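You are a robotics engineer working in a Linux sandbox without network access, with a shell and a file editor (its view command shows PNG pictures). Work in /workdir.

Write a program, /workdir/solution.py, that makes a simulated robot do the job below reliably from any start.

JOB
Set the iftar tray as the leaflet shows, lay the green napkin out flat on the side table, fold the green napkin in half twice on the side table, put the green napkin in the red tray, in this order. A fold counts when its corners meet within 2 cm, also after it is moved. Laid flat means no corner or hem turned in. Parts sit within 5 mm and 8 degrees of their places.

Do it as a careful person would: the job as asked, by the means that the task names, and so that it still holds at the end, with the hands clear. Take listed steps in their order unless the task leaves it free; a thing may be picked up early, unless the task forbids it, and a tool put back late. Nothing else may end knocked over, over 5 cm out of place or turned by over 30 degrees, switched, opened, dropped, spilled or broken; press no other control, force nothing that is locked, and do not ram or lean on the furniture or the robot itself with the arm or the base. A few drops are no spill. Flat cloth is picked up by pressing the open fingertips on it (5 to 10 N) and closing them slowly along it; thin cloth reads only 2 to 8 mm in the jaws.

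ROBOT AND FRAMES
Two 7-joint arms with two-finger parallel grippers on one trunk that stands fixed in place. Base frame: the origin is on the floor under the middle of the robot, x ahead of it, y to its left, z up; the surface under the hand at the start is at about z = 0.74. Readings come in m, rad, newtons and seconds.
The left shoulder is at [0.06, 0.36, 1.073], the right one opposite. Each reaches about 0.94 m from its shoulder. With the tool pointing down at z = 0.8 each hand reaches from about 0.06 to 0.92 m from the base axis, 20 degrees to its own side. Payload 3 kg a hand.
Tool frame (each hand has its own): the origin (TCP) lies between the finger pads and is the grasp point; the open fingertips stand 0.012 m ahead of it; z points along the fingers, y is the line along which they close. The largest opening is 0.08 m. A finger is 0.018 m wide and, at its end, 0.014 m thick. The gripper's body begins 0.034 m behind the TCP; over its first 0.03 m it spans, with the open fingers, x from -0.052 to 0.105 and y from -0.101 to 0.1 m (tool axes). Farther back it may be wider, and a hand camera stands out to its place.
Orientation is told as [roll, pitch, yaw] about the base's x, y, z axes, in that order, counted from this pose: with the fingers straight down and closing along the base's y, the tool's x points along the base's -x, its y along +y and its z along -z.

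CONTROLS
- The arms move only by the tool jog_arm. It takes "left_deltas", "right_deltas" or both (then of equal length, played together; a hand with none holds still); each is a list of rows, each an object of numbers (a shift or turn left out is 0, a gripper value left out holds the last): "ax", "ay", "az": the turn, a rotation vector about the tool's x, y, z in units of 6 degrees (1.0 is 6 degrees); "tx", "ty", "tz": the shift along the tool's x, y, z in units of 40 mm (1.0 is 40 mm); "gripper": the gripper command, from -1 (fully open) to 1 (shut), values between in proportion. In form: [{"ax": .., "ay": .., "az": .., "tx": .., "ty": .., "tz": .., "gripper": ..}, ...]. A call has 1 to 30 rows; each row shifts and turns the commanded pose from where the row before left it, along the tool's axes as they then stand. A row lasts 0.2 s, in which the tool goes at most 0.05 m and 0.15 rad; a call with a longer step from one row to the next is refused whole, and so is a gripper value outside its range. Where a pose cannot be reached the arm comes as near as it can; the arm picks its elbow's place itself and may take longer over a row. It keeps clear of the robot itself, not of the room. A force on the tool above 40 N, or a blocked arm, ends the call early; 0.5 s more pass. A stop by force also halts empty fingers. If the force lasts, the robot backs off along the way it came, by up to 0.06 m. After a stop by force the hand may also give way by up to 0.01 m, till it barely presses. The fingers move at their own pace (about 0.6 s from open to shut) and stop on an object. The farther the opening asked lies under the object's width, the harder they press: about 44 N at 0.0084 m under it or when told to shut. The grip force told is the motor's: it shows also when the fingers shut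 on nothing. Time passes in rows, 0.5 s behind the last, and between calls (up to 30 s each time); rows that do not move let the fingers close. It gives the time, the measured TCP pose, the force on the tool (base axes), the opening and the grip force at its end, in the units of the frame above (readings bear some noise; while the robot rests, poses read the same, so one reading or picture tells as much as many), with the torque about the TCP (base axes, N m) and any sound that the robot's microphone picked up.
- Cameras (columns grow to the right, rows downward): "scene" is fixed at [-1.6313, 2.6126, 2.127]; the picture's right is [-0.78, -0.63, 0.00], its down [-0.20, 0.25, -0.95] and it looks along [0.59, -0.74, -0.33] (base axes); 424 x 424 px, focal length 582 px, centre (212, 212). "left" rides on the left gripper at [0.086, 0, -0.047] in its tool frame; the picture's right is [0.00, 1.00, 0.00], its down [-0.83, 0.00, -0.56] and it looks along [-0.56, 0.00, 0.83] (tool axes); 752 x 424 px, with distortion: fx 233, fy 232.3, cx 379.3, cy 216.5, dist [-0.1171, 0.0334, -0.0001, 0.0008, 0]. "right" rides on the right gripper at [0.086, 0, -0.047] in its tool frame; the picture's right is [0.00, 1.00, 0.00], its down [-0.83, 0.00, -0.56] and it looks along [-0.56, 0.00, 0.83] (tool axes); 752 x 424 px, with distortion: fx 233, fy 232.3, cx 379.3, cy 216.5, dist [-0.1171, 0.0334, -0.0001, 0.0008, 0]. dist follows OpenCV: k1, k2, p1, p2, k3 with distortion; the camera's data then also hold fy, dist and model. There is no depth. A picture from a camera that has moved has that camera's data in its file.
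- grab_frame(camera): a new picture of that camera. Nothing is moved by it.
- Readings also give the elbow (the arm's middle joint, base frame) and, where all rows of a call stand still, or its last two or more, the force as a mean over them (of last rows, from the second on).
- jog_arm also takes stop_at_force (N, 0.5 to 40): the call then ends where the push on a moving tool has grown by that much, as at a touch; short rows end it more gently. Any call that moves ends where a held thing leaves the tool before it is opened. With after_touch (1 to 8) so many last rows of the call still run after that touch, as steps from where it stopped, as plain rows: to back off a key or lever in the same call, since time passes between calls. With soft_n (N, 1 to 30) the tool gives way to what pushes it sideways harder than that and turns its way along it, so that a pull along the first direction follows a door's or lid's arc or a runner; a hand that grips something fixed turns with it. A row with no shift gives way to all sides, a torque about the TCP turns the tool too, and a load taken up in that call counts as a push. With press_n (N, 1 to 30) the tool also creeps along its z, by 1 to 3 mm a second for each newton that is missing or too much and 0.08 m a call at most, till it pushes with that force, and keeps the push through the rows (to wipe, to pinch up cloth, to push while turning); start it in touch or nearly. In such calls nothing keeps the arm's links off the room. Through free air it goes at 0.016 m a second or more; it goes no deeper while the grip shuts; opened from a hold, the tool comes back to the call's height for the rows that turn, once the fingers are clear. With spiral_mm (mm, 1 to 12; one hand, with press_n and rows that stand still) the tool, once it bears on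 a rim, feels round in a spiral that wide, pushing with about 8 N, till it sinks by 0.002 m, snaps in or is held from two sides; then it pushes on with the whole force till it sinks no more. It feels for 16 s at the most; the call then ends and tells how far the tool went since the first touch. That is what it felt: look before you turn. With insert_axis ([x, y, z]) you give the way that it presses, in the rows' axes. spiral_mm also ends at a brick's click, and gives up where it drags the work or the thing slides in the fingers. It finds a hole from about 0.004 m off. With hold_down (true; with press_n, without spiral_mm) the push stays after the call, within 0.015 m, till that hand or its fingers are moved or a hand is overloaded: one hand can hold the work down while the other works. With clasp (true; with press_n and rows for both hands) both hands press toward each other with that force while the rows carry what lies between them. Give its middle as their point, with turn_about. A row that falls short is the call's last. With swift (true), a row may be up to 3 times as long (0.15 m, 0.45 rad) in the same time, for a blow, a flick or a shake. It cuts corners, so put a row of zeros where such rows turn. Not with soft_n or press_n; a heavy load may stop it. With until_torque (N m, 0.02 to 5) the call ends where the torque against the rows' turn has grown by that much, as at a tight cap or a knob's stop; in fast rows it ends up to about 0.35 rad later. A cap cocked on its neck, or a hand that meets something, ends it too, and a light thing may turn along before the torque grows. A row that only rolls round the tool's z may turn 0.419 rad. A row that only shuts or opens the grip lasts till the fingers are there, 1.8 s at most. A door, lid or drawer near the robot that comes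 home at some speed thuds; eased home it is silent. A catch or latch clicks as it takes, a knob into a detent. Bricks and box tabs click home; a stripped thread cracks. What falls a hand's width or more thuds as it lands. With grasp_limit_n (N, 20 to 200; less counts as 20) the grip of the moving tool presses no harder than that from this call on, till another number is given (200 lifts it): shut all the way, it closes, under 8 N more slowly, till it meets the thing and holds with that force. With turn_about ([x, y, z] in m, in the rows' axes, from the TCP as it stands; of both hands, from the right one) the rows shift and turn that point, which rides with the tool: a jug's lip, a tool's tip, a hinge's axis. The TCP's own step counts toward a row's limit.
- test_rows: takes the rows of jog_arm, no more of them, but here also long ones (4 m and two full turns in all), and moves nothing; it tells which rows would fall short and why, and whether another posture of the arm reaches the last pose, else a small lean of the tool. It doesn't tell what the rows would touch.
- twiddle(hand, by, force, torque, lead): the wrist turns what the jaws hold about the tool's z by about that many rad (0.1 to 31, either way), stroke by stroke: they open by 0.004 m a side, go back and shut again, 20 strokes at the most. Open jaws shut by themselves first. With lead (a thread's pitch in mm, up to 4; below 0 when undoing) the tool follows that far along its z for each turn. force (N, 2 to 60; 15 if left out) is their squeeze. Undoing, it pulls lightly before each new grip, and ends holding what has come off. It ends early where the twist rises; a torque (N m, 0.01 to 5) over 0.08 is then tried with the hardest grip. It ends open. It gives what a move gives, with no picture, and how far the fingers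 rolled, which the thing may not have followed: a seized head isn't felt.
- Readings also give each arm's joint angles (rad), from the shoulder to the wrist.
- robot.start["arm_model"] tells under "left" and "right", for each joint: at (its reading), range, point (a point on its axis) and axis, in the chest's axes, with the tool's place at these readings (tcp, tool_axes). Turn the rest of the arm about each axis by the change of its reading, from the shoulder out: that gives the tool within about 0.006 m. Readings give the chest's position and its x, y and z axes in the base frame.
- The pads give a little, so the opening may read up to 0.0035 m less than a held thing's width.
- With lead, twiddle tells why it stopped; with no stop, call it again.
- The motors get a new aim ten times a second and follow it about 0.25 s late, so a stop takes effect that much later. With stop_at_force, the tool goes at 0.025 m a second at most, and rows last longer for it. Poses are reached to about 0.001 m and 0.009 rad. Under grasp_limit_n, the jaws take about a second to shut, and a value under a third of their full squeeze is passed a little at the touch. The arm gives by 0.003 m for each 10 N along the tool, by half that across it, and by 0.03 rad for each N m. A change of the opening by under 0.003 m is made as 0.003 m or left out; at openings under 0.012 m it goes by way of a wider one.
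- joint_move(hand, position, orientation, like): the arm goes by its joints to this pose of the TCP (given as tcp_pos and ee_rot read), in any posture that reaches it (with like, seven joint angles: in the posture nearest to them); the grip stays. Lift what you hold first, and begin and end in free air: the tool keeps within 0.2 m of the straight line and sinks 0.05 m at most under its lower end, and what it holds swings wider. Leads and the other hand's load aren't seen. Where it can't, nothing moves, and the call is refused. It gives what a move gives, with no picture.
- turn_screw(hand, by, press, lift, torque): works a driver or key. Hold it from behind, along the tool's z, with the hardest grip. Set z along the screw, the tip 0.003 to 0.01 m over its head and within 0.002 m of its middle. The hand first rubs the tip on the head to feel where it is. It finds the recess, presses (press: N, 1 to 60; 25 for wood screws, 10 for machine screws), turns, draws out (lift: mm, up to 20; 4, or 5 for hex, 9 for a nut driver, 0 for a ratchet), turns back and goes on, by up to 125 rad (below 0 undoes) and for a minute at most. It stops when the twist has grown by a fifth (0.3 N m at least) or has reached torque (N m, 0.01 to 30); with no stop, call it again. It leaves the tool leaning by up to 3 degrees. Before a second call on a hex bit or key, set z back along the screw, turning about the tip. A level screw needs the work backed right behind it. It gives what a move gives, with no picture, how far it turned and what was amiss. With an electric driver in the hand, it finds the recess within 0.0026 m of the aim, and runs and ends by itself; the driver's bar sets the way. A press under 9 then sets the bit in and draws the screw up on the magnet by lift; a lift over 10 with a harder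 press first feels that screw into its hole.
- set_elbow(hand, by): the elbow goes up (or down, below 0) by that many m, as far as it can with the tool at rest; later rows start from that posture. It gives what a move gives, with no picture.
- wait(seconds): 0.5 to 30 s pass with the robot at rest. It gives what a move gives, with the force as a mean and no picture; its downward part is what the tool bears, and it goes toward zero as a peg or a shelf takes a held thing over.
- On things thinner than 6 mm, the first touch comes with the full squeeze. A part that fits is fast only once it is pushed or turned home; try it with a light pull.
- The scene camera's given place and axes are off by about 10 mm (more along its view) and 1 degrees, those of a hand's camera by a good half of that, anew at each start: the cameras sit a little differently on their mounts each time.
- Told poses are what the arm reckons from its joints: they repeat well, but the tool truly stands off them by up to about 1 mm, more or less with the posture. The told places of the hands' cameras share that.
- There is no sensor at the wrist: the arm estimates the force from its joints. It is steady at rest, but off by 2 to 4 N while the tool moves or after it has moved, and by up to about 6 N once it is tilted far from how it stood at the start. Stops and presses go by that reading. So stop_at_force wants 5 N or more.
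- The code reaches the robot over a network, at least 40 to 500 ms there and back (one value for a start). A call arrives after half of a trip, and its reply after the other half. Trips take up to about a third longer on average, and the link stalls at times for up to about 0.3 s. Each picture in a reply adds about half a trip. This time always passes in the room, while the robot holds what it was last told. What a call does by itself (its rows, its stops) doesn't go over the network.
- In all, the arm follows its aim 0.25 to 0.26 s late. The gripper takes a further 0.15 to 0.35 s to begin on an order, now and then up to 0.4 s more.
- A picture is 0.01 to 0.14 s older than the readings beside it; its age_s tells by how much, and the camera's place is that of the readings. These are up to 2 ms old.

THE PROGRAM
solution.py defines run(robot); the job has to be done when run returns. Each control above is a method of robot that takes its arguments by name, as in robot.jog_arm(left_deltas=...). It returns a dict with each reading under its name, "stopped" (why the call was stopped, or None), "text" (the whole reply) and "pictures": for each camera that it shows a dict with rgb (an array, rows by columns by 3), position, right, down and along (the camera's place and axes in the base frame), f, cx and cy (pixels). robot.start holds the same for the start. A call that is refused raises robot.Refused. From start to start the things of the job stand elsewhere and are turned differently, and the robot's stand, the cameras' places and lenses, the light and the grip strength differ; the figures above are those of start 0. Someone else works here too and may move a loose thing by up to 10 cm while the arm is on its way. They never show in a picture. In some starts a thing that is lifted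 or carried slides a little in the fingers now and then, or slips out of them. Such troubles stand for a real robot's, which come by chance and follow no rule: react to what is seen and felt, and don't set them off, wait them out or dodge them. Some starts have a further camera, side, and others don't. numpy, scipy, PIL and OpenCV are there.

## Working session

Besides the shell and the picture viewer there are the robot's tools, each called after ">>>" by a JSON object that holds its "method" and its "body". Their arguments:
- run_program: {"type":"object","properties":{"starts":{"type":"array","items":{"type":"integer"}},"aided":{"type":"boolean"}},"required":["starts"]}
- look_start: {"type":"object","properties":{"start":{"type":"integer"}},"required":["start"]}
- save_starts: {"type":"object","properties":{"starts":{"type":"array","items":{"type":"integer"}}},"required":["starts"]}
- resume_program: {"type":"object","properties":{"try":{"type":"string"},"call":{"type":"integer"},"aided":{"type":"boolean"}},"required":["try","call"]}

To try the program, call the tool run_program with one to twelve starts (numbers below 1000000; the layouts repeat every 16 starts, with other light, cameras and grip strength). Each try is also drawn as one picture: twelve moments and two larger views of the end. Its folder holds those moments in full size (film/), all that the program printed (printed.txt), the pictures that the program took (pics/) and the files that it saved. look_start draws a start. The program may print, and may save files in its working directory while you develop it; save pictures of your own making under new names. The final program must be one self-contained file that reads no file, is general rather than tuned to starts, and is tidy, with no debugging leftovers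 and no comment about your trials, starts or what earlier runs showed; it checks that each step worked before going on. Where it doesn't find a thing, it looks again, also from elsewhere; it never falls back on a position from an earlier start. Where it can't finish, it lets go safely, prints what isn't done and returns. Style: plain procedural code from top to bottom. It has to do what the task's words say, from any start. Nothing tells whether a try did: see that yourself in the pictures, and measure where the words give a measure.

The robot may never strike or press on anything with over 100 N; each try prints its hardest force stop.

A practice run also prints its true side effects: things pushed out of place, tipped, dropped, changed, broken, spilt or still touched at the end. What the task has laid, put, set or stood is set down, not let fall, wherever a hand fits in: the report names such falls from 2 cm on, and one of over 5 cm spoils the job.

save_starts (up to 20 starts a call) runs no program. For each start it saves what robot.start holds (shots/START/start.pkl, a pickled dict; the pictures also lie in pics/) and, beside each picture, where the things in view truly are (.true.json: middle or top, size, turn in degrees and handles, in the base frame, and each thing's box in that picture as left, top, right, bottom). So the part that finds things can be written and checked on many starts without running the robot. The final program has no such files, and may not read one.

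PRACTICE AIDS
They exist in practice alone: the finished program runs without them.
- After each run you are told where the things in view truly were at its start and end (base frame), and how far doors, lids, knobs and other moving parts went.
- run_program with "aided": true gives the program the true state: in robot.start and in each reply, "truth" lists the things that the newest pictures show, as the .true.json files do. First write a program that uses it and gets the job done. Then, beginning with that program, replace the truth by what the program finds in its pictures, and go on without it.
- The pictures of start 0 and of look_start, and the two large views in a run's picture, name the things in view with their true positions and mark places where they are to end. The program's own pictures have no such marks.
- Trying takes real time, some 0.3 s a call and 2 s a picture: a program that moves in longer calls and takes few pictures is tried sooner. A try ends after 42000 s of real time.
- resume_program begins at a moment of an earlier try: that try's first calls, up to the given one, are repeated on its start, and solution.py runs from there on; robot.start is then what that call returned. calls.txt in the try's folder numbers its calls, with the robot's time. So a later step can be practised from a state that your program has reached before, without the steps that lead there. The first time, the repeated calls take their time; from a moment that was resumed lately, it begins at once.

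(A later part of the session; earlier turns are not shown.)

```bash
cd /workdir && cat src/f_setting.py; cat exp/e22.py; cat exp/common.py
```

```text
# ---------------------------------------------------------------- setting the tray with the right hand

LEAFLET_ORDER = ("coaster", "glass", "cover", "bowl", "date", "date", "date")
STANDS_ON = {"glass": "coaster", "cover": "glass", "date": "bowl"}
DATE_PLACES = (0.0, 0.02, -0.02)      # side by side in the bowl, toward the glass
SEAT_Z = {"coaster": 0.76, "glass": 0.836, "cover": 0.8385, "bowl": 0.769, "date": 0.757}
# Circles that make up each part: how far along its axis, and their radius.
PROFILE = {"coaster": ((0, 0.03), (-0.016, 0.027)),
           "glass": np.linspace((0, 0.029), (-0.088, 0.024), 9),
           "cover": ((-0.009, 0.025), (0, 0.031), (0.005, 0.018), (0.024, 0.007)),
           "bowl": ((0, 0.042), (0, 0.039), (-0.004, 0.038), (-0.008, 0.0365), (-0.025, 0.034)),
           "date": ((-0.017, 0.004), (-0.009, 0.008), (0, 0.009), (0.009, 0.008), (0.017, 0.004))}
# For each way of gripping: the opening to come with, and the least and the most that the jaws read on the part.
JAWS = {"coaster": (0.08, 0.05, 0.064), "glass": (0.08, 0.047, 0.062), "cover": (0.044, 0.009, 0.02), "bowl": (0.026, 0.0012, 0.008),
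        "date": (0.05, 0.029, 0.038), "date across": (0.046, 0.012, 0.038), "glass across": (0.076, 0.045, 0.062)}


def points_of(part):
    ring = circle(72) @ crosswise(part["axis"], np.array([0.6, 0.5, 0.62]))
    return np.vstack([part["centre"] + along * part["axis"] + radius * ring for along, radius in PROFILE[part["kind"]]])


def note_parts():
    S["obstacles"]["parts"] = np.vstack([np.zeros((0, 3))] + [points_of(part) for part in S["loose"] + S["set"]])


def survey(spots):
    """Look over the table from above these spots beside the tray, for the board and all parts that are not yet in place."""
    views = [look_at("right", at(S["tray"][:2] + spot[:2], BOARD_Z), spot[2], 30, 0.28) for spot in spots]
    views = [view for view in views if view]
    require(views, "there is no room to look for the parts")
    board = find_board(views)
    if board is not None:
        S["board"] = board
        S["obstacles"]["board"] = raised(placed(board, plan_grid(-BOARD_HALF, BOARD_HALF + 0.001, 0.005).reshape(-1, 2)), BOARD_Z - 0.003)
    S["loose"] = []
    for kind in ("cover", "bowl", "coaster", "date", "glass"):
        missing = LEAFLET_ORDER[len(S["set"]):].count(kind)
        if missing:
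            S["loose"] += find_parts(views, kind, S["loose"] + S["set"], missing)
    note_parts()


def loose_parts(kind):
    """The parts of this kind that lie about, looked for from ever new places until one is found."""
    rounds = (((-0.15, -0.24, 80), (0.02, -0.34, 80), (0.17, -0.3, 80)),
              ((0.12, -0.12, 70), (0.0, 0.0, 60), (-0.1, -0.16, 60)),
              ((-0.1, -0.38, 20), (0.05, -0.22, 0), (0.2, -0.42, 10)))
    for spots in rounds:
        if all(part["kind"] != kind for part in S["loose"]):
            survey(np.array(spots))
    found = [part for part in S["loose"] if part["kind"] == kind]
    require(found, f"no {kind} is to be seen")
    return found


def tipped(axis, slope):
    """The least turn that gives this axis that slope in degrees."""
    return turn(np.cross(axis, UP), slope - np.degrees(np.arcsin(np.clip(axis[2], -1, 1))))


def grips_of(part, how, pitch=0.0):
    """Poses in which the hand may grip the part in this way, each with how much less it is liked."""
    centre, axis = part["centre"], part["axis"]
    along = heading(axis)
    if how == "glass across":
        return [((middle_of(part) + slide * axis + 0.005 * UP, attitude(along + more, lean, roll)), abs(lean) + abs(roll) + 1000 * abs(slide))
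                for more, lean, roll, slide in itertools.product((0, 180), (0, -15, 15), (0, -15, 15), (0, -0.015, 0.015, -0.028, 0.028))]
    if how == "date across":
        turns = [(attitude(along + more), abs(wrap(more, 180))) for more in range(0, 360, 15)]
        return [((centre + rise * UP + slide * axes[:, 0], axes), askew / 3 + 3000 * (abs(slide) + rise))
                for axes, askew in turns for rise in (0.0075, 0.01) for slide in (0, -0.005, 0.005)]
    if how == "date":
        turns = [attitude(along + more, pitch) for more in (90, -90)]
        return [((centre - 0.0085 * axes[:, 2], axes), 0) for axes in turns]
    if tilt_of(part) > 45:
        return [((centre - 0.016 * axis, attitude(along, lean)), 55 - lean) for lean in (55, 48)]
    yaws, level = range(0, 360, 15), tipped(axis, 90).T
    if how == "bowl":
        walls = [(level @ attitude(yaw), side, lean) for yaw in yaws for side in (1, -1) for lean in (16, 6)]
        return [((centre + side * 0.04 * axes[:, 1], turn(axes[:, 0], side * lean) @ axes), 32 - 2 * lean) for axes, side, lean in walls]
    rise = {"coaster": 0.0, "glass": -0.012, "cover": 0.022}[how]
    return [((centre + (rise + shallow) * axis, level @ attitude(yaw, lean)), abs(lean) + 3000 * shallow)
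            for yaw in yaws for lean in (0, -14, 14) for shallow in (0.0, 0.004)]


def ease(goal, opening):
    """How much room hand and arm have in this pose, and how little the wrist is twisted. Below 0 there is no room."""
    _, twist, bend = wrist_of("right", *goal)
    room = min(clearance(*goal, opening, ("held",)) - 0.004, reach_margin("right", *goal) + 0.03, 0.001 * (bend + 22))
    return room if room < 0 else 0.05 + min(room, 0.012) + 0.1 * min(reach_margin("right", *goal), 0.03) - 0.012 * (twist / 120) ** 2


def backed(goal, distance):
    return goal[0] - distance * goal[1][:, 2], goal[1]


def lifted(goal, height):
    return goal[0] + height * UP, goal[1]


def ranked(grips, opening):
    """The poses among the grips that leave room, the easiest first."""
    eased = [(ease(goal, opening), dislike, goal) for goal, dislike in grips]
    return [goal for room, _, goal in sorted(eased, key=lambda e: 0.0004 * e[1] - e[0]) if room > 0]


def come_near(goals, near, opening):
    """Take the hand to the pose near the first of the goals that the arm reaches, and give that goal."""
    for goal in goals[:8]:
        path = route("right", near(goal), 0.0, opening)
        if feasible({"right": path + [goal]}):
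            follow({"right": path}, step=0.035 if S["held"] else 0.045, opening=None if S["held"] else opening)
            return goal
    raise RuntimeError("the hand finds no room")


def most_like(goals, goal):
    require(goals, "the hand finds no room")
    return min(goals, key=lambda g: np.linalg.norm(g[0] - goal[0]) + 0.1 * np.linalg.norm(g[1] - goal[1]))


def in_hand():
    """The held part in the base frame, after a check that the jaws still read its width."""
    held, (place, axes) = S["held"], pose("right")
    require(JAWS[held["how"]][1] < gap("right") < JAWS[held["how"]][2], f"the {held['kind']} is not in the fingers")
    return dict(held, centre=place + axes @ held["centre"], axis=axes @ held["axis"])


def note_held(part):
    place, axes = pose("right")
    S["held"] = dict(part, centre=(part["centre"] - place) @ axes, axis=part["axis"] @ axes)


def freedom_of(part):
    return LYING if part["kind"] == "glass" and tilt_of(part) > 45 else (0.004, 0.03 if part["kind"] == "glass" else 0.12)


def take(part, how, pitch=0.0):
    """Look at the part once more from just above it, grip it and lift it."""
    opening = JAWS[how][0]
    S["loose"] = [other_part for other_part in S["loose"] if other_part is not part]
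    note_parts()
    goals = ranked(grips_of(part, how, pitch), opening)
    S["obstacles"]["parts"] = np.vstack([S["obstacles"]["parts"], points_of(part)])
    goal = come_near(goals, lambda g: backed(g, 0.065 if part["kind"] == "glass" else 0.05), opening)
    view = look("right")
    require(is_there(refine([view], part, *freedom_of(part))), f"the {part['kind']} is no longer where it was seen")
    part = refine(part["views"] + [view, view], part, *freedom_of(part))
    note_parts()
    goal = most_like(ranked(grips_of(part, how, pitch), opening), goal)
    follow({"right": [backed(goal, 0.04), goal]}, step=0.003 if part["kind"] == "date" else 0.005, stop_at_force=8)
    set_fingers("right", 0.0, grasp_limit_n=20 if part["kind"] == "date" else 25)
    closing = pose("right")[1][:, 1] * (how != "bowl")
    note_held(dict(part, how=how, origin=goal, centre=part["centre"] - closing * ((part["centre"] - pose("right")[0]) @ closing)))
    in_hand()
    move("right", *lifted(goal, 0.035), step=0.015)


def ways_to_put(centre, slope):
    """Poses of the hand that bring the held part's own point to centre, its axis at that slope."""
    level = tipped(in_hand()["axis"], slope) @ pose("right")[1]
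    return [(centre - axes @ S["held"]["centre"], axes) for axes in (turn(UP, yaw) @ level for yaw in range(0, 360, 15))]


def set_down(goal, leeway=0.012):
    """Lower the held part to goal or till it touches, let it go and draw the hand back."""
    move("right", *lifted(goal, 0.022), step=0.015)
    kind = in_hand()["kind"]
    jog(rows_along({"right": [goal]}, 0.003), stop_at_force=7)
    in_hand()
    require(pose("right")[0][2] < goal[0][2] + leeway, f"the {kind} met something on its way down")
    set_fingers("right", min(gap("right") + (0.006 if kind == "date" else 0.016), MAX_GAP))
    S["held"] = None
    move("right", *backed(pose("right"), 0.055), step=0.015)


def look_after(part):
    """The part as it is seen, from where the hand stands and from above, near the pose in which it was let go."""
    S["obstacles"]["parts"] = np.vstack([S["obstacles"]["parts"], points_of(part)])
    views = [look("right"), look_at("right", middle_of(part), bearing("right", part["centre"]) + 50, 30, 0.2)]
    part = refine([view for view in views if view], part, *freedom_of(part))
    require(is_there(part), f"the {part['kind']} is not where it was let go")
    return part


def lay_ready(part):
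    """Move a lying glass or a date, that cannot be gripped as its place needs, to a spot where it can."""
    kind = part["kind"]
    take(part, kind + " across")
    if kind == "glass":
        middle, slope = at(placed(S["tray"], [0, -0.03]), TRAY_Z + GLASS_LYING), np.degrees(GLASS_SLOPE)
    else:
        spots = placed(S.get("board", S["tray"]), plan_grid([-0.04, -0.04], [0.081, 0.041], 0.02).reshape(-1, 2))
        spot = max(spots, key=lambda xy: np.linalg.norm(S["obstacles"]["parts"][:, :2] - xy, axis=1).min())
        middle, slope = at(spot, surface_z(spot) + HEIGHT[kind] + 0.001), 0

    def laid(axes):
        axis = axes @ S["held"]["axis"]
        return {"kind": kind, "axis": axis, "centre": middle + axis * (HEIGHT[kind] / 2 if kind == "glass" else 0)}

    goals = [(laid(axes)["centre"] - axes @ S["held"]["centre"], axes) for _, axes in ways_to_put(middle, slope)]
    after = [max(ease(grip, JAWS[kind][0]) for grip, _ in grips_of(laid(goal[1]), kind)) for goal in goals]
    goal = come_near(ranked([(g, -2500 * room) for g, room in zip(goals, after) if room > 0], MAX_GAP), lambda g: lifted(g, 0.035), MAX_GAP)
    part = laid(goal[1])
    set_down(goal)
    S["loose"] = S["loose"] + [look_after(part)] if kind == "glass" else []


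def seat_of(kind):
    """Where the next part of this kind belongs."""
    below = [part["centre"][:2] for part in S["set"] if part["kind"] == STANDS_ON.get(kind)]
    xy = below[0] if below else placed(S["tray"], BOWL_RING if kind == "bowl" else GLASS_RING)
    if kind == "date":
        xy = xy + DATE_PLACES[len(S["set"]) - LEAFLET_ORDER.index(kind)] * direction(S["tray"][2])
    return at(xy, SEAT_Z[kind])


def over_bowl(offset):
    """Poses, as low as the fingers get, that hold a date over its place: they do not fit between it and the bowl's wall."""
    goals, seat = [], seat_of("date")
    for more, pitch in ((0, 0), (0, -8), (0, -16), (180, 24), (180, 30), (180, 36)):
        axes = attitude(S["tray"][2] + more, pitch)
        poses = ((seat + height * UP - axes @ offset, axes) for height in np.arange(0.009, 0.024, 0.0005))
        goals += itertools.islice((p for p in poses if clearance(*p, 0.041, ("held",)) > 0.0015), 1)
    goals = [goal for goal in goals if min(ease(lifted(goal, height), 0.04) for height in (0.012, 0.02, 0.03)) > 0]
    return sorted(goals, key=lambda goal: goal[0][2] + 0.005 * (wrist_of("right", *goal)[1] / 110) ** 4)


def check_seat(view, kind):
    """Measure in this view what the part is to sit on. Tells whether that is still there."""
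    if kind not in STANDS_ON:
        return kind == "bowl" or len(ring_pixels(view, seat_of(kind)[:2], 0.004)) > 20
    step = LEAFLET_ORDER.index(STANDS_ON[kind])
    below = refine([view], dict(S["set"][step], axis=UP), (0.002, 0.002, 0.0001), 0.001)
    if below["match"] < 0.17:
        del S["set"][step:]
        return False
    S["set"][step] = below
    note_parts()
    return True


def ways_to_seat(kind):
    if kind == "date":
        return over_bowl(S["held"]["centre"])
    return ranked([(goal, 0) for goal in ways_to_put(seat_of(kind), 90)], min(gap("right") + 0.016, MAX_GAP))


def bring_to_seat(kind):
    """Carry the held part over its seat, look at both once more, and set it down."""
    for _ in range(3):
        goal = come_near(ways_to_seat(kind), lambda g: lifted(g, 0.045), gap("right"))
        view = look("right")
        if kind != "date":
            note_held(refine([view], in_hand(), (0.001, 0.0005, 0.003), (0.07, 0.07 if kind == "bowl" else 0.01, 0.07), pose("right")[1]))
        if check_seat(view, kind):
            set_down(most_like(ways_to_seat(kind), goal), 0.006 if kind == "glass" else 0.012)
            return
        require(kind == "coaster" and find_tray("right"), f"the seat of the {kind} is no longer where it was")
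    raise RuntimeError("the tray does not keep still")


def set_next_part():
    """Do what comes next for the leaflet's next part, and count it as set once it is seen in its place."""
    kind, pitch = LEAFLET_ORDER[len(S["set"])], 0.0
    if kind == "date":
        goals = over_bowl(np.array([0, 0, 0.0085]))
        require(goals, "the hand finds no room over the bowl")
        pitch = wrap(np.degrees(np.arcsin(goals[0][1][2, 0])), DATE_FACET)
    part = max(loose_parts(kind), key=lambda p: p["centre"][2] + 0.01 * p["match"])
    S["loose"] = [other_part for other_part in S["loose"] if other_part is not part]
    note_parts()
    lying = kind == "date" or kind == "glass" and tilt_of(part) > 45
    if lying and not ranked(grips_of(part, kind, pitch), JAWS[kind][0]):
        lay_ready(part)
        return
    take(part, kind, pitch)
    bring_to_seat(kind)
    seat = seat_of(kind)
    part = look_after({"kind": kind, "centre": seat, "axis": at(direction(S["tray"][2] + 90), 0) if kind == "date" else UP})
    sits = np.linalg.norm((part["centre"] - seat)[:2]) < 0.0035 and tilt_of(part) < 7
    if sits or kind == "date":
        S["set"].append(dict(part, centre=at(part["centre"], seat[2])))
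    else:
        S["loose"].append(part)
    note_parts()


def put_back():
    """After a step on the tray broke off: set a part that is still held back where it was, and forget what lies about."""
    held = S["held"]
    attempt(move, "right", *lifted(pose("right"), 0.04), step=0.02)
    if held and JAWS[held["how"]][1] < gap("right") < JAWS[held["how"]][2] + 0.015 or held and gap("right") > 0.008:
        S["held"] = held
        attempt(come_near, [held["origin"]], lambda g: lifted(g, 0.035), gap("right"))
        jog(rows_along({"right": [lifted(pose("right"), -0.035)]}, 0.003), stop_at_force=7)
        set_fingers("right", min(gap("right") + 0.016, MAX_GAP))
        attempt(move, "right", *backed(pose("right"), 0.055), step=0.015)
    S["held"], S["loose"] = None, []
    attempt(move, "right", *in_reach("right", at(pose("right")[0], max(pose("right")[0][2], 0.88)), pose("right")[1]))


def set_tray():
    """Set the parts in the leaflet's order. Tells whether all of them were set."""
    for _ in range(24):
        if len(S["set"]) < len(LEAFLET_ORDER) and not attempt(set_next_part):
            put_back()
    return len(S["set"]) == len(LEAFLET_ORDER)


def look_round():
    """Find tray, leaflet and table, and measure how both cameras sit on the hands."""
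    move("left", [0.45, pose("left")[0][1] + 0.2, 1.07])
    require(find_tray("right"), "the tray is not to be seen")
    require(locate_leaflet("right"), "the leaflet is not to be seen")
    for hand in HANDS:
        park(other(hand))
        frame = calibrate(hand)
        if frame is None and find_tray(hand):
            frame = calibrate(hand)
        require(frame is not None, f"the {hand} camera could not be measured")
        note_tray(frame)
        require(hand == "right" or measure_table(), "the table's edges are not to be seen")
def main(robot):
    spy_tray(); look_round(); bad=0
    while len(S['set'])<7 and bad<3 and robot.n<330:
        if not attempt(set_next_part): put_back(); bad+=1
    tray_truth()


import pickle, time, builtins, sys, traceback
np.set_printoptions(precision=4,suppress=True,linewidth=200)
cv2.setNumThreads(1)
_f=open('log.txt','w'); _p=open('log.pkl','wb')
def print(*a,**k):
    k.pop('flush',None); builtins.print(*a,**k,file=_f,flush=True)
def tr(name):
    return [t for t in S.get('truth',[]) if t['name']==name]
def _truth(r):
    if r.get('truth'):
        names={t['name'] for t in r['truth']}
        S['truth']=[t for t in S.get('truth',[]) if t['name'] not in names]+r['truth']
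def look(hand,tag=''):
    r=S['robot'].grab_frame(camera=hand); _truth(r)
    v=dict(r['pictures'][hand],hand=hand,tool=pose(hand),gap=gap(hand))
    S['npic']=S.get('npic',-1)+1
    who='/'.join(f.name for f in traceback.extract_stack()[:-1] if f.name in globals() and f.name not in('run','main','_run'))
    pickle.dump(dict(v,rgb=cv2.imencode('.png',v['rgb'])[1],truth=r.get('truth'),poses={h:pose(h) for h in HANDS},tag=tag or who,n=S['npic'],mount={h:m.copy() for h,m in S['mount'].items()},state={k:S[k] for k in ('tray','leaflet','table','board','wall') if k in S}),_p); _p.flush()
    print(f"  [pic {S['npic']} {hand} call {S['robot'].n} t {S['reading']['time']} {who}]")
    v['n']=S['npic']
    return v
def rep(h,tag=''):
    r=S['reading']; print(tag,'call',S['robot'].n,'t',r['time'],round(time.time()-S['t0']),r['stopped'],pose(h)[0],angles_of(h,pose(h)[1]).round(1),'F',force(h),'gap',gap(h),r[h+'_finger_force'],flush=True)
def nap():
    n=tr('green napkin')[0]; print('   napkin',n['own_corners'],n['lies_open'],n['top_z']); return np.array(n['own_corners']),np.array(n['centre'])
def keep(name):
    pickle.dump({k:v for k,v in S.items() if k not in('robot','reading','t0','npic')},open(f'{name}.pkl','wb'))
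def restore(path):
    S.update(pickle.load(open('/workdir/runs/'+path+'.pkl','rb')))
class Wrap:
    def __init__(s,r): s.r=r; s.n=0
    def __getattr__(s,k):
        a=getattr(s.r,k)
        if k in('start','Refused'): return a
        def f(**kw):
            s.n+=1; r=a(**kw); _truth(r)
            extra=[l for l in r['text'].split('\n') if not l.startswith(('time','left_','right_','chest','head pan','taken','left joints','right joints','stops so far'))]
            if extra and 'every row is in reach' not in r['text']: print('    !',s.n,k,' | '.join(extra)[:300])
            if 'right_elbow' in r and r['right_elbow'][1]<min(-0.47,S.get('elb',0)-0.01): S['elb']=r['right_elbow'][1]; print('    elbow',s.n,r['right_elbow'],[f.name for f in traceback.extract_stack()][-6:-2])
            return r
        return f
_run=globals().get('run')
def run(robot):
    robot=Wrap(robot)
    S.update(robot=robot,reading=robot.start,truth=robot.start.get('truth',[]),t0=time.time(),mount={h:np.zeros(6) for h in HANDS},obstacles={},wall=-1.0,table=(0.0,1.0),held=None,loose=[],set=[])
    try: (globals().get('main') or _run)(robot)
    except Exception as e: print("EXC",repr(e),[(f.name,f.lineno) for f in traceback.extract_tb(e.__traceback__)][1:])
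_TRAYS=np.array([[.552,-.247],[.529,-.245],[.491,-.283],[.422,-.032],[.424,-.219],[.45,-.042],[.49,-.126],[.411,-.118],[.537,-.228],[.464,.047],[.423,-.036],[.448,-.175],[.42,-.087],[.542,-.252],[.447,-.12],[.434,-.162]])
def layout():
    c=[t for t in tr('red tray') if 'centre' in t][0]['centre']; return int(np.linalg.norm(_TRAYS-c[:2],axis=1).argmin())
import os
START=int(os.getcwd().split('start')[-1]) if 'start' in os.getcwd() else -1
def spy(name,after=None):
    f=globals()[name]
    def g(*a,**k):
        short=lambda x:'{..}' if isinstance(x,dict) else '[..]' if isinstance(x,list) and x and isinstance(x[0],dict) else np.round(x,4) if isinstance(x,float) else x
        r=f(*a,**k); print(f"{name} call {S['robot'].n} t {S['reading']['time']}:",*[short(x) for x in a],'->',short(r))
        if after: after(r,*a)
        return r
    globals()[name]=g
def true_room():
    T=[t for t in tr('red tray') if 'centre' in t][0]; note_tray(np.r_[T['centre'][:2],T['yaw']])
    L=tr('iftar tray leaflet')[0]; note_leaflet(np.r_[placed(np.r_[L['centre'][:2],L['yaw']],[0,-0.096]),L['yaw']])
    tb=tr('side table')[0]['top']; S['table']=(tb[0]-0.409,tb[1]+0.6185); S['wall']=tb[1]-0.61
RUNNO=int(os.path.basename(os.getcwd())[:3]) if 'start' in os.getcwd() else -1
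def seen(n,*a):
    F,sd,ms=rectangle_of(n); print('   area',round(n['area']/0.09,3),n['whole'],F.round(3),(sd*1000).round(),(ms*1000).round())
    if tr('green napkin'):
        C,c=nap(); print('   dist',sorted(int(1000*np.linalg.norm(a-b)) for a,b in itertools.combinations(C,2)))
def rel(r,*a):
    if tr('green napkin'):
        C=np.array(tr('green napkin')[0]['own_corners']); print('   rel',((C-pose('left')[0])@turn(UP,angles_of('left',pose('left')[1])[0])*1000).round().astype(int).tolist())
def spy_cloth():
    spy('see_napkin',seen); spy('pinch',lambda r,P,*a:[rep(h,'   ') for h in P]); spy('lowest_tip',lambda *a:tr('green napkin') and nap()); spy('wing_in',rel)
    spy('shut_on_cloth',lambda r,h:rep(h,'   '))
    for n in ('lift_napkin','take_lowest_corner','take_side_corner','lay_flat','fold_once','fold_again','draw_into_tray','free_the_hands'): spy(n,lambda *a,n=n:keep(n+str(S['robot'].n)))
def jts(tag=''):
    print('   joints',tag,*[np.round(S['reading'][h+'_joint angles'],2) for h in HANDS],*[np.round(S['reading'][h+'_elbow'],2) for h in HANDS])
def held(way,tag=''):
    C=np.array(tr('green napkin')[0]['own_corners']); m=(pose('left')[0]+pose('right')[0])/2
    L=np.column_stack([(C-m)[:,:2]@way,(C-m)[:,:2]@left_of(way),C[:,2]-TABLE_Z])
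    print('  ',tag,'call',S['robot'].n,'h',int(1000*(m[2]-TABLE_Z)),(L*1000).round().astype(int).tolist(),'top',tr('green napkin')[0]['top_z'],[gap(h) for h in HANDS])
NAME={'cover':'glass cover','bowl':'date bowl','coaster':'steel coaster','date':'date','glass':'tea glass'}
MID={'cover':0.0075,'bowl':-0.0125,'coaster':-0.008,'date':0,'glass':-0.044}
def show(p):
    k=p['kind']; m=p['centre']+p['axis']*MID[k]; o=f"{k[:4]} {p.get('match',0):.2f} {m.round(3)} "
    if not tr(NAME[k]): return o+f"{tilt_of(p):.0f}"
    T=min(tr(NAME[k]),key=lambda t:np.linalg.norm(m-t['centre']))
    return o+f"e{np.round((m-T['centre'])*1000).astype(int)} {tilt_of(p):.0f}/{T['tilt']}"+(f" y{wrap(heading(p['axis'])-T['yaw']-(90 if k=='glass' else 0),180):.0f}" if k=='date' or tilt_of(p)>60 else '')
def tray_truth():
    T=[t for t in tr('red tray') if 'centre' in t]
    if not T: return
    F=np.r_[T[0]['centre'][:2],T[0]['yaw']]; o=[]
    for k in NAME:
        for t in tr(NAME[k]):
            e=(within(F,t['centre'][:2])-(BOWL_RING if k in('bowl','date') else GLASS_RING))*1000
            if abs(e).max()<60: o.append(f"{k[:4]} {e.round(1)} z{t['centre'][2]} t{t['tilt']}"+(f" y{wrap(t['yaw']-F[2]-90,180):.0f}" if k=='date' else ''))
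    print('TRUE',' | '.join(o))
def wrapf(name,after):
    f=globals()[name]
    def g(*a,**k):
        r=f(*a,**k); after(r,*a); return r
    g.__name__=name; globals()[name]=g
def slim(name):
    cut=lambda p:dict(p,views=[{k:x for k,x in v.items() if k not in('lines','clear','yellowness')} for v in p.get('views',[])[:3]])
    pickle.dump(dict({k:v for k,v in S.items() if k not in('robot','reading','t0','npic')},loose=[cut(p) for p in S['loose']],set=[dict(p,views=[]) for p in S['set']]),open(f'{name}.pkl','wb'))
def spy_tray():
    def ref(r,views,*a):
        who=traceback.extract_stack()[-3].name
        if who!='find_parts': print('   fit',who,len(views),show(r))
    wrapf('refine',ref)
    wrapf('survey',lambda *a:print('survey',' | '.join(show(p) for p in S['loose'])))
    wrapf('set_fingers',lambda r,h,*a:rep(h,'   fingers'))
    wrapf('set_next_part',lambda *a:(print('SET',len(S['set']),'call',S['robot'].n),tray_truth(),slim('set'+str(S['robot'].n))))
    wrapf('look_round',lambda *a:(print('room',S['robot'].n,S['tray'],S['table'],S['wall'],[(t['top'][0]-.409,t['top'][1]+.6185) for t in tr('side table')[:1]],[(t['centre'],t['yaw']) for t in tr('red tray') if 'centre' in t]),slim('room')))
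```

```bash
cd /workdir && cat src/h_napkin.py src/i_air.py
```

```text
# ---------------------------------------------------------------- seeing the napkin

NAPKIN = 0.30
CHECK = 0.029         # from stripe to stripe of its pattern; a stripe runs along each hem
CLOTH_CELL = 0.001


def napkin_in(view, middle, z=TABLE_Z + 0.002):
    """The napkin's outline (counter-clockwise from above) and the plan it was taken from, or None."""
    grid = plan_grid(middle - 0.36, middle + 0.36, CLOTH_CELL)
    rgb, valid = plan_of(view, grid, z)
    red, green, blue = np.moveaxis(cv2.GaussianBlur(rgb, (0, 0), 0.8), -1, 0)
    greenness = (green - red) / (green + 15)
    plain = np.median(greenness[valid & (np.abs(greenness) < 0.2)])
    mask = ((greenness > plain + 0.12) & (green > blue) & valid).astype(np.uint8)
    mask &= cv2.dilate(cv2.erode((greenness > plain + 0.22).astype(np.uint8), np.ones((5, 5))), np.ones((41, 41)))
    mask = cv2.morphologyEx(mask, cv2.MORPH_OPEN, np.ones((3, 3)))
    mask = cv2.morphologyEx(mask, cv2.MORPH_CLOSE, cv2.getStructuringElement(cv2.MORPH_ELLIPSE, (21, 21)))
    contour = max(cv2.findContours(mask, cv2.RETR_EXTERNAL, cv2.CHAIN_APPROX_NONE)[0], key=cv2.contourArea, default=None)
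    if contour is None or cv2.contourArea(contour) * CLOTH_CELL ** 2 < 0.004:
        return None
    filled = cv2.fillPoly(np.zeros_like(mask), [contour], 1)
    outline = grid[contour[:, 0, 1], contour[:, 0, 0]]
    if cv2.contourArea(outline.astype(np.float32), oriented=True) < 0:
        outline = outline[::-1]
    hidden = cv2.erode(valid.astype(np.uint8), np.ones((7, 7)), borderValue=0) == 0
    return {"outline": outline, "middle": grid[filled > 0].mean(0), "area": filled.sum() * CLOTH_CELL ** 2,
            "whole": not (hidden & (filled > 0)).any(), "origin": grid[0, 0], "light": np.log(rgb[..., 0] + 20)}


def weave_at(napkin, xy):
    """The checked pattern round xy as a complex number: its clearness, and four times its heading."""
    cells = (xy + plan_grid([-0.02, -0.02], [0.02, 0.02], CLOTH_CELL) - napkin["origin"]) / CLOTH_CELL
    light = cv2.GaussianBlur(sample(napkin["light"], cells[..., ::-1]), (0, 0), 1.2)
    slope = np.gradient(light, axis=0) + 1j * np.gradient(light, axis=1)
    return (np.abs(slope) ** 2 * np.exp(4j * np.angle(slope))).sum() / ((np.abs(slope) ** 2).sum() + 1e-9)


def depth_in(napkin, xy):
    """How far xy lies inside the outline."""
    return cv2.pointPolygonTest(napkin["outline"].astype(np.float32), tuple(map(float, xy)), True)


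def corners_of(napkin):
    """Tips of the outline, those most like a flat corner first, each with the heading of its diagonal."""
    outline, tips = napkin["outline"], []
    for i in range(0, len(outline), 2):
        sides = unit(outline[(i + 40) % len(outline)] - outline[i]), unit(outline[i - 40] - outline[i])
        inward = left_of(unit(sides[0] - sides[1]))
        if inward @ sides[0] > 0.3:
            weave = -weave_at(napkin, outline[i] + 0.04 * inward) * np.exp(-4j * np.radians(heading(inward)))
            tips.append((inward @ sides[0], weave, outline[i], heading(inward) + np.angle(weave, deg=True) / 4))
    tips = [tip for tip in tips if all(tip[0] >= other[0] or np.linalg.norm(tip[2] - other[2]) > 0.03 for other in tips)]
    return [tip[2:] for tip in sorted(tips, key=lambda tip: abs(tip[0] - 0.7) - tip[1].real)]


def rectangle_of(napkin):
    """The least rectangle round the outline: its frame, its sides, and how far the outline stays from its corners."""
    centre, sides, angle = cv2.minAreaRect((napkin["outline"] / CLOTH_CELL).astype(np.float32))
    frame, sides = np.r_[np.array(centre) * CLOTH_CELL, angle], np.array(sides) * CLOTH_CELL
    if sides[0] < sides[1]:
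        frame[2], sides = angle - 90, sides[::-1]
    corners = placed(frame, np.array([[1, 1], [-1, 1], [-1, -1], [1, -1]]) * sides / 2)
    return frame, sides, np.linalg.norm(napkin["outline"][:, None] - corners, axis=2).min(0)


def lies_as(napkin, length, width, slack):
    """Whether the napkin fills a rectangle of these sides right into its corners."""
    _, sides, missing = rectangle_of(napkin)
    return np.abs(sides - [length, width]).max() < slack and missing.max() < slack + 0.003 and napkin["area"] > 0.9 * length * width


def edge_toward(napkin, way):
    """The middle of the napkin's side that faces this way, its outward direction, and how far off the other side is."""
    frame, sides, _ = rectangle_of(napkin)
    quarter = round((heading(way) - frame[2]) / 90)
    outward = direction(frame[2] + 90 * quarter)
    return frame[:2] + outward * sides[quarter % 2] / 2, outward, sides[quarter % 2]


def halfway(napkin, xy, way):
    """The napkin's middle on the line through xy along way, from its outline and its middle stripe."""
    local = within(np.r_[xy, heading(way)], napkin["outline"])
    ends = local[np.abs(local[:, 1]) < 0.004, 0]
    middle = (ends.min() + ends.max()) / 2
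    strip = plan_grid([-1.5 * CHECK, -0.008], [1.5 * CHECK, 0.008], CLOTH_CELL)
    cells = (placed(np.r_[xy + middle * way, heading(way)], strip) - napkin["origin"]) / CLOTH_CELL
    light = sample(napkin["light"], cells[..., ::-1]).mean(1)
    stripe = np.angle((light - light.mean()) @ np.exp(2j * np.pi * strip[:, 0, 0] / CHECK)) * CHECK / (2 * np.pi)
    return xy + (middle + 0.6 * stripe) * way


def see_napkin(hand, middle, z=TABLE_Z + 0.002):
    """Look down on the napkin, from new places until it is wholly in the picture."""
    napkin, axes = None, attitude(-90 if hand == "left" else 90, 18)
    for aside in ([0, 0], [0, 0.15], [0.15, 0], [-0.15, 0], [0, -0.15], [0, -0.3]):
        spot = napkin["middle"] if napkin else middle + aside
        camera = at(np.clip(spot, [0.36, -1], [0.62, 1]) + 0.04 * axes[:2, 0], 1.1)
        travel(hand, in_reach(hand, camera - axes @ CAMERA_PLACE, axes), 0.9)
        napkin = napkin_in(look(hand), spot, z)
        if napkin and napkin["whole"]:
            break
    require(napkin, "the napkin is not to be seen")
    return napkin


# ---------------------------------------------------------------- seeing the hanging napkin

def cloth_pixels(view):
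    """1 where the picture shows the napkin."""
    if "cloth" not in view:
        red, green, blue = np.moveaxis(cv2.GaussianBlur(view["rgb"].astype(np.float32), (0, 0), 0.8), -1, 0)
        greenness = (green - red) / (green + 15)
        plain = np.median(greenness[np.abs(greenness) < 0.15])
        mask = ((greenness > plain + 0.14) & (green > 1.08 * blue)).astype(np.uint8)
        mask = cv2.morphologyEx(mask, cv2.MORPH_OPEN, np.ones((2, 2)))
        mask = cv2.morphologyEx(mask, cv2.MORPH_CLOSE, cv2.getStructuringElement(cv2.MORPH_ELLIPSE, (21, 21)))
        view["cloth"] = cv2.fillPoly(mask, cv2.findContours(mask, cv2.RETR_EXTERNAL, cv2.CHAIN_APPROX_SIMPLE)[0], 1)
        view["paleness"] = -greenness
        view["off_cloth"] = ndimage.distance_transform_edt(1 - view["cloth"]).astype(np.float32) * clear_pixels(view)
    return view["cloth"]


def off_cloth(views, points):
    """How far each point lies outside the napkin's outline in the view that shows it farthest out, in metres."""
    points = np.asarray(points)
    rows = np.resize(points.reshape(-1, 3), (points.size // 3000 + 1, 1000, 3))
    farthest = 0
    for view in views:
        cloth_pixels(view)
        depth = (rows - camera_pose(view)[0]) @ camera_pose(view)[1][:, 2]
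        farthest = np.maximum(farthest, sample(view["off_cloth"], project(view, rows)) * depth / view["f"])
    return farthest.ravel()[:points.size // 3].reshape(points.shape[:-1])


def hull_of(views, low, high, cell):
    """The points of a box that no view shows to be free of cloth."""
    points = np.stack(np.meshgrid(*(np.arange(a, b, cell) for a, b in zip(low, high)), indexing="ij"), -1).reshape(-1, 3)
    for view in views:
        points = points[off_cloth([view], points) < 0.004] if len(points) else points
    shown = sum(sample(cloth_pixels(view), project(view, points[:32000, None]))[:, 0] for view in views) if len(points) else 0
    return points[:32000][shown > len(views) / 2].reshape(-1, 3)


def wing_axes(places):
    """Corners under a hand at the origin, with the ways up their hems and along their wings.

    A place is x, y, the distance from the hand, the wing's heading, and the hem's slant within the wing."""
    corners = np.column_stack([places[:, :2], -np.sqrt(places[:, 2] ** 2 - (places[:, :2] ** 2).sum(1))])
    wings = raised(direction(places[:, 3]).T, 0)
    ups = -corners / places[:, 2:3] + places[:, 4:5] * wings
    ups /= np.linalg.norm(ups, axis=1, keepdims=True)
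    wings -= ups * (wings * ups).sum(1, keepdims=True)
    return corners, ups, wings / np.linalg.norm(wings, axis=1, keepdims=True)


def corner_match(views, places):
    """How well the views show at each place both sets of stripes, ending as they do at a corner."""
    corners, ups, wings = wing_axes(places)
    up, along = 0.005 + CHECK / 4 * np.arange(-4, 10), 0.005 + CHECK / 4 * np.arange(-4, 7)
    points = corners[:, None, None] + up[:, None, None] * ups[:, None, None] + along[:, None] * wings[:, None, None]
    stripes = np.array([3.0, -1, -1, -1] * 3)
    match = 0
    for view in views:
        pixels = project(view, points.reshape(len(places), -1, 3))
        pale = sample(view["paleness"], pixels).reshape(points.shape[:3])
        spread = pale[:, 4:, 4:].std((1, 2)) + 0.02
        fit = 1
        for rows in (pale, pale.swapaxes(1, 2)):
            pattern = stripes[:rows.shape[1] - 4] - stripes[:rows.shape[1] - 4].mean()
            strength = pattern @ rows[:, 4:] / (len(pattern) * pattern.std())
            fit = fit * np.maximum(strength[:, 5:8].mean(1) - np.maximum(strength[:, :3].mean(1), 0), 0) / spread
        match = match + fit
    return match


def wing_in(views):
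    """The freest side corner of a napkin that hangs by a corner from the origin: worth, place and way along its wing."""
    def outside(places, up, along):
        corners, ups, wings = wing_axes(places)
        return off_cloth(views, corners + up * ups + along * wings)

    def worth(places):
        free = np.minimum(outside(places, 0.02, -0.012), outside(places, -0.012, 0.005))
        edged = np.clip(free / 0.01, 0, 1) * (outside(places, 0.012, 0.012) < 0.005)
        return edged * corner_match(views, places)

    across = np.arange(-0.12, 0.12, 0.004)
    places = np.stack(np.meshgrid(across, across, 0.25, np.arange(0, 360, 15.0), 0), -1).reshape(-1, 5)
    places = places[outside(places, 0.005, 0.008) < 0.005]
    places = places[(outside(places, 0.005, 0.04) < 0.008) & (outside(places, 0.01, -0.012) > 0.003)]
    places = np.vstack([places + [0, 0, more, 0, 0] for more in np.arange(0, 0.05, 0.004)])
    places = places[(outside(places, 0.012, 0.012) < 0.005) & (outside(places, -0.012, 0.005) > 0.002)][:30000]
    if not len(places):
        return 0.0, None, None
    chance = np.random.default_rng(0)
    for keep, scatter in ((200, 1.0), (60, 0.7), (20, 0.4)):
        places = places[np.argsort(-worth(places))[:keep]]
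        steps = chance.normal(size=(25 * len(places), 5)) * [0.0025, 0.0025, 0.0025, 8, 0.08]
        places = np.vstack([places, np.repeat(places, 25, 0) + scatter * steps])
    best = places[[worth(places).argmax()]]
    corners, _, wings = wing_axes(best)
    return worth(best)[0], corners[0], wings[0]


def lowest_tip(views, top):
    """The lowest corner of the napkin that hangs from top, the way from it into the cloth and its plane's heading, or None."""
    hull = hull_of(views, top - [0.15, 0.15, 0.46], top + [0.15, 0.15, -0.12], 0.006)
    if len(hull) < 50:
        return None
    tip = hull[hull[:, 2] < hull[:, 2].min() + 0.01].mean(0)
    for _ in range(2):
        way = unit(hull[np.linalg.norm(hull - tip, axis=1) < 0.06].mean(0) - tip)
        ends = []
        for view in views:
            here, beyond = project(view, [tip, tip - 0.01 * way])
            pixels = np.argwhere(cloth_pixels(view))[:, ::-1] - here
            ends.append(here + pixels[(pixels @ unit(beyond - here) - 0.6 * np.linalg.norm(pixels, axis=1)).argmax()])
        tip = least_squares(lambda p: np.ravel([project(view, p) for view in views]) - np.ravel(ends), tip, loss="cauchy", f_scale=4).x
    section = hull[np.abs(np.linalg.norm(hull - tip, axis=1) - 0.04) < 0.008]
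    if len(section) < 5:
        return None
    way = unit(section.mean(0) - tip)
    return tip - 0.006 * way, way, heading(np.linalg.eigh(np.cov(section[:, :2].T))[1][:, 1])
```

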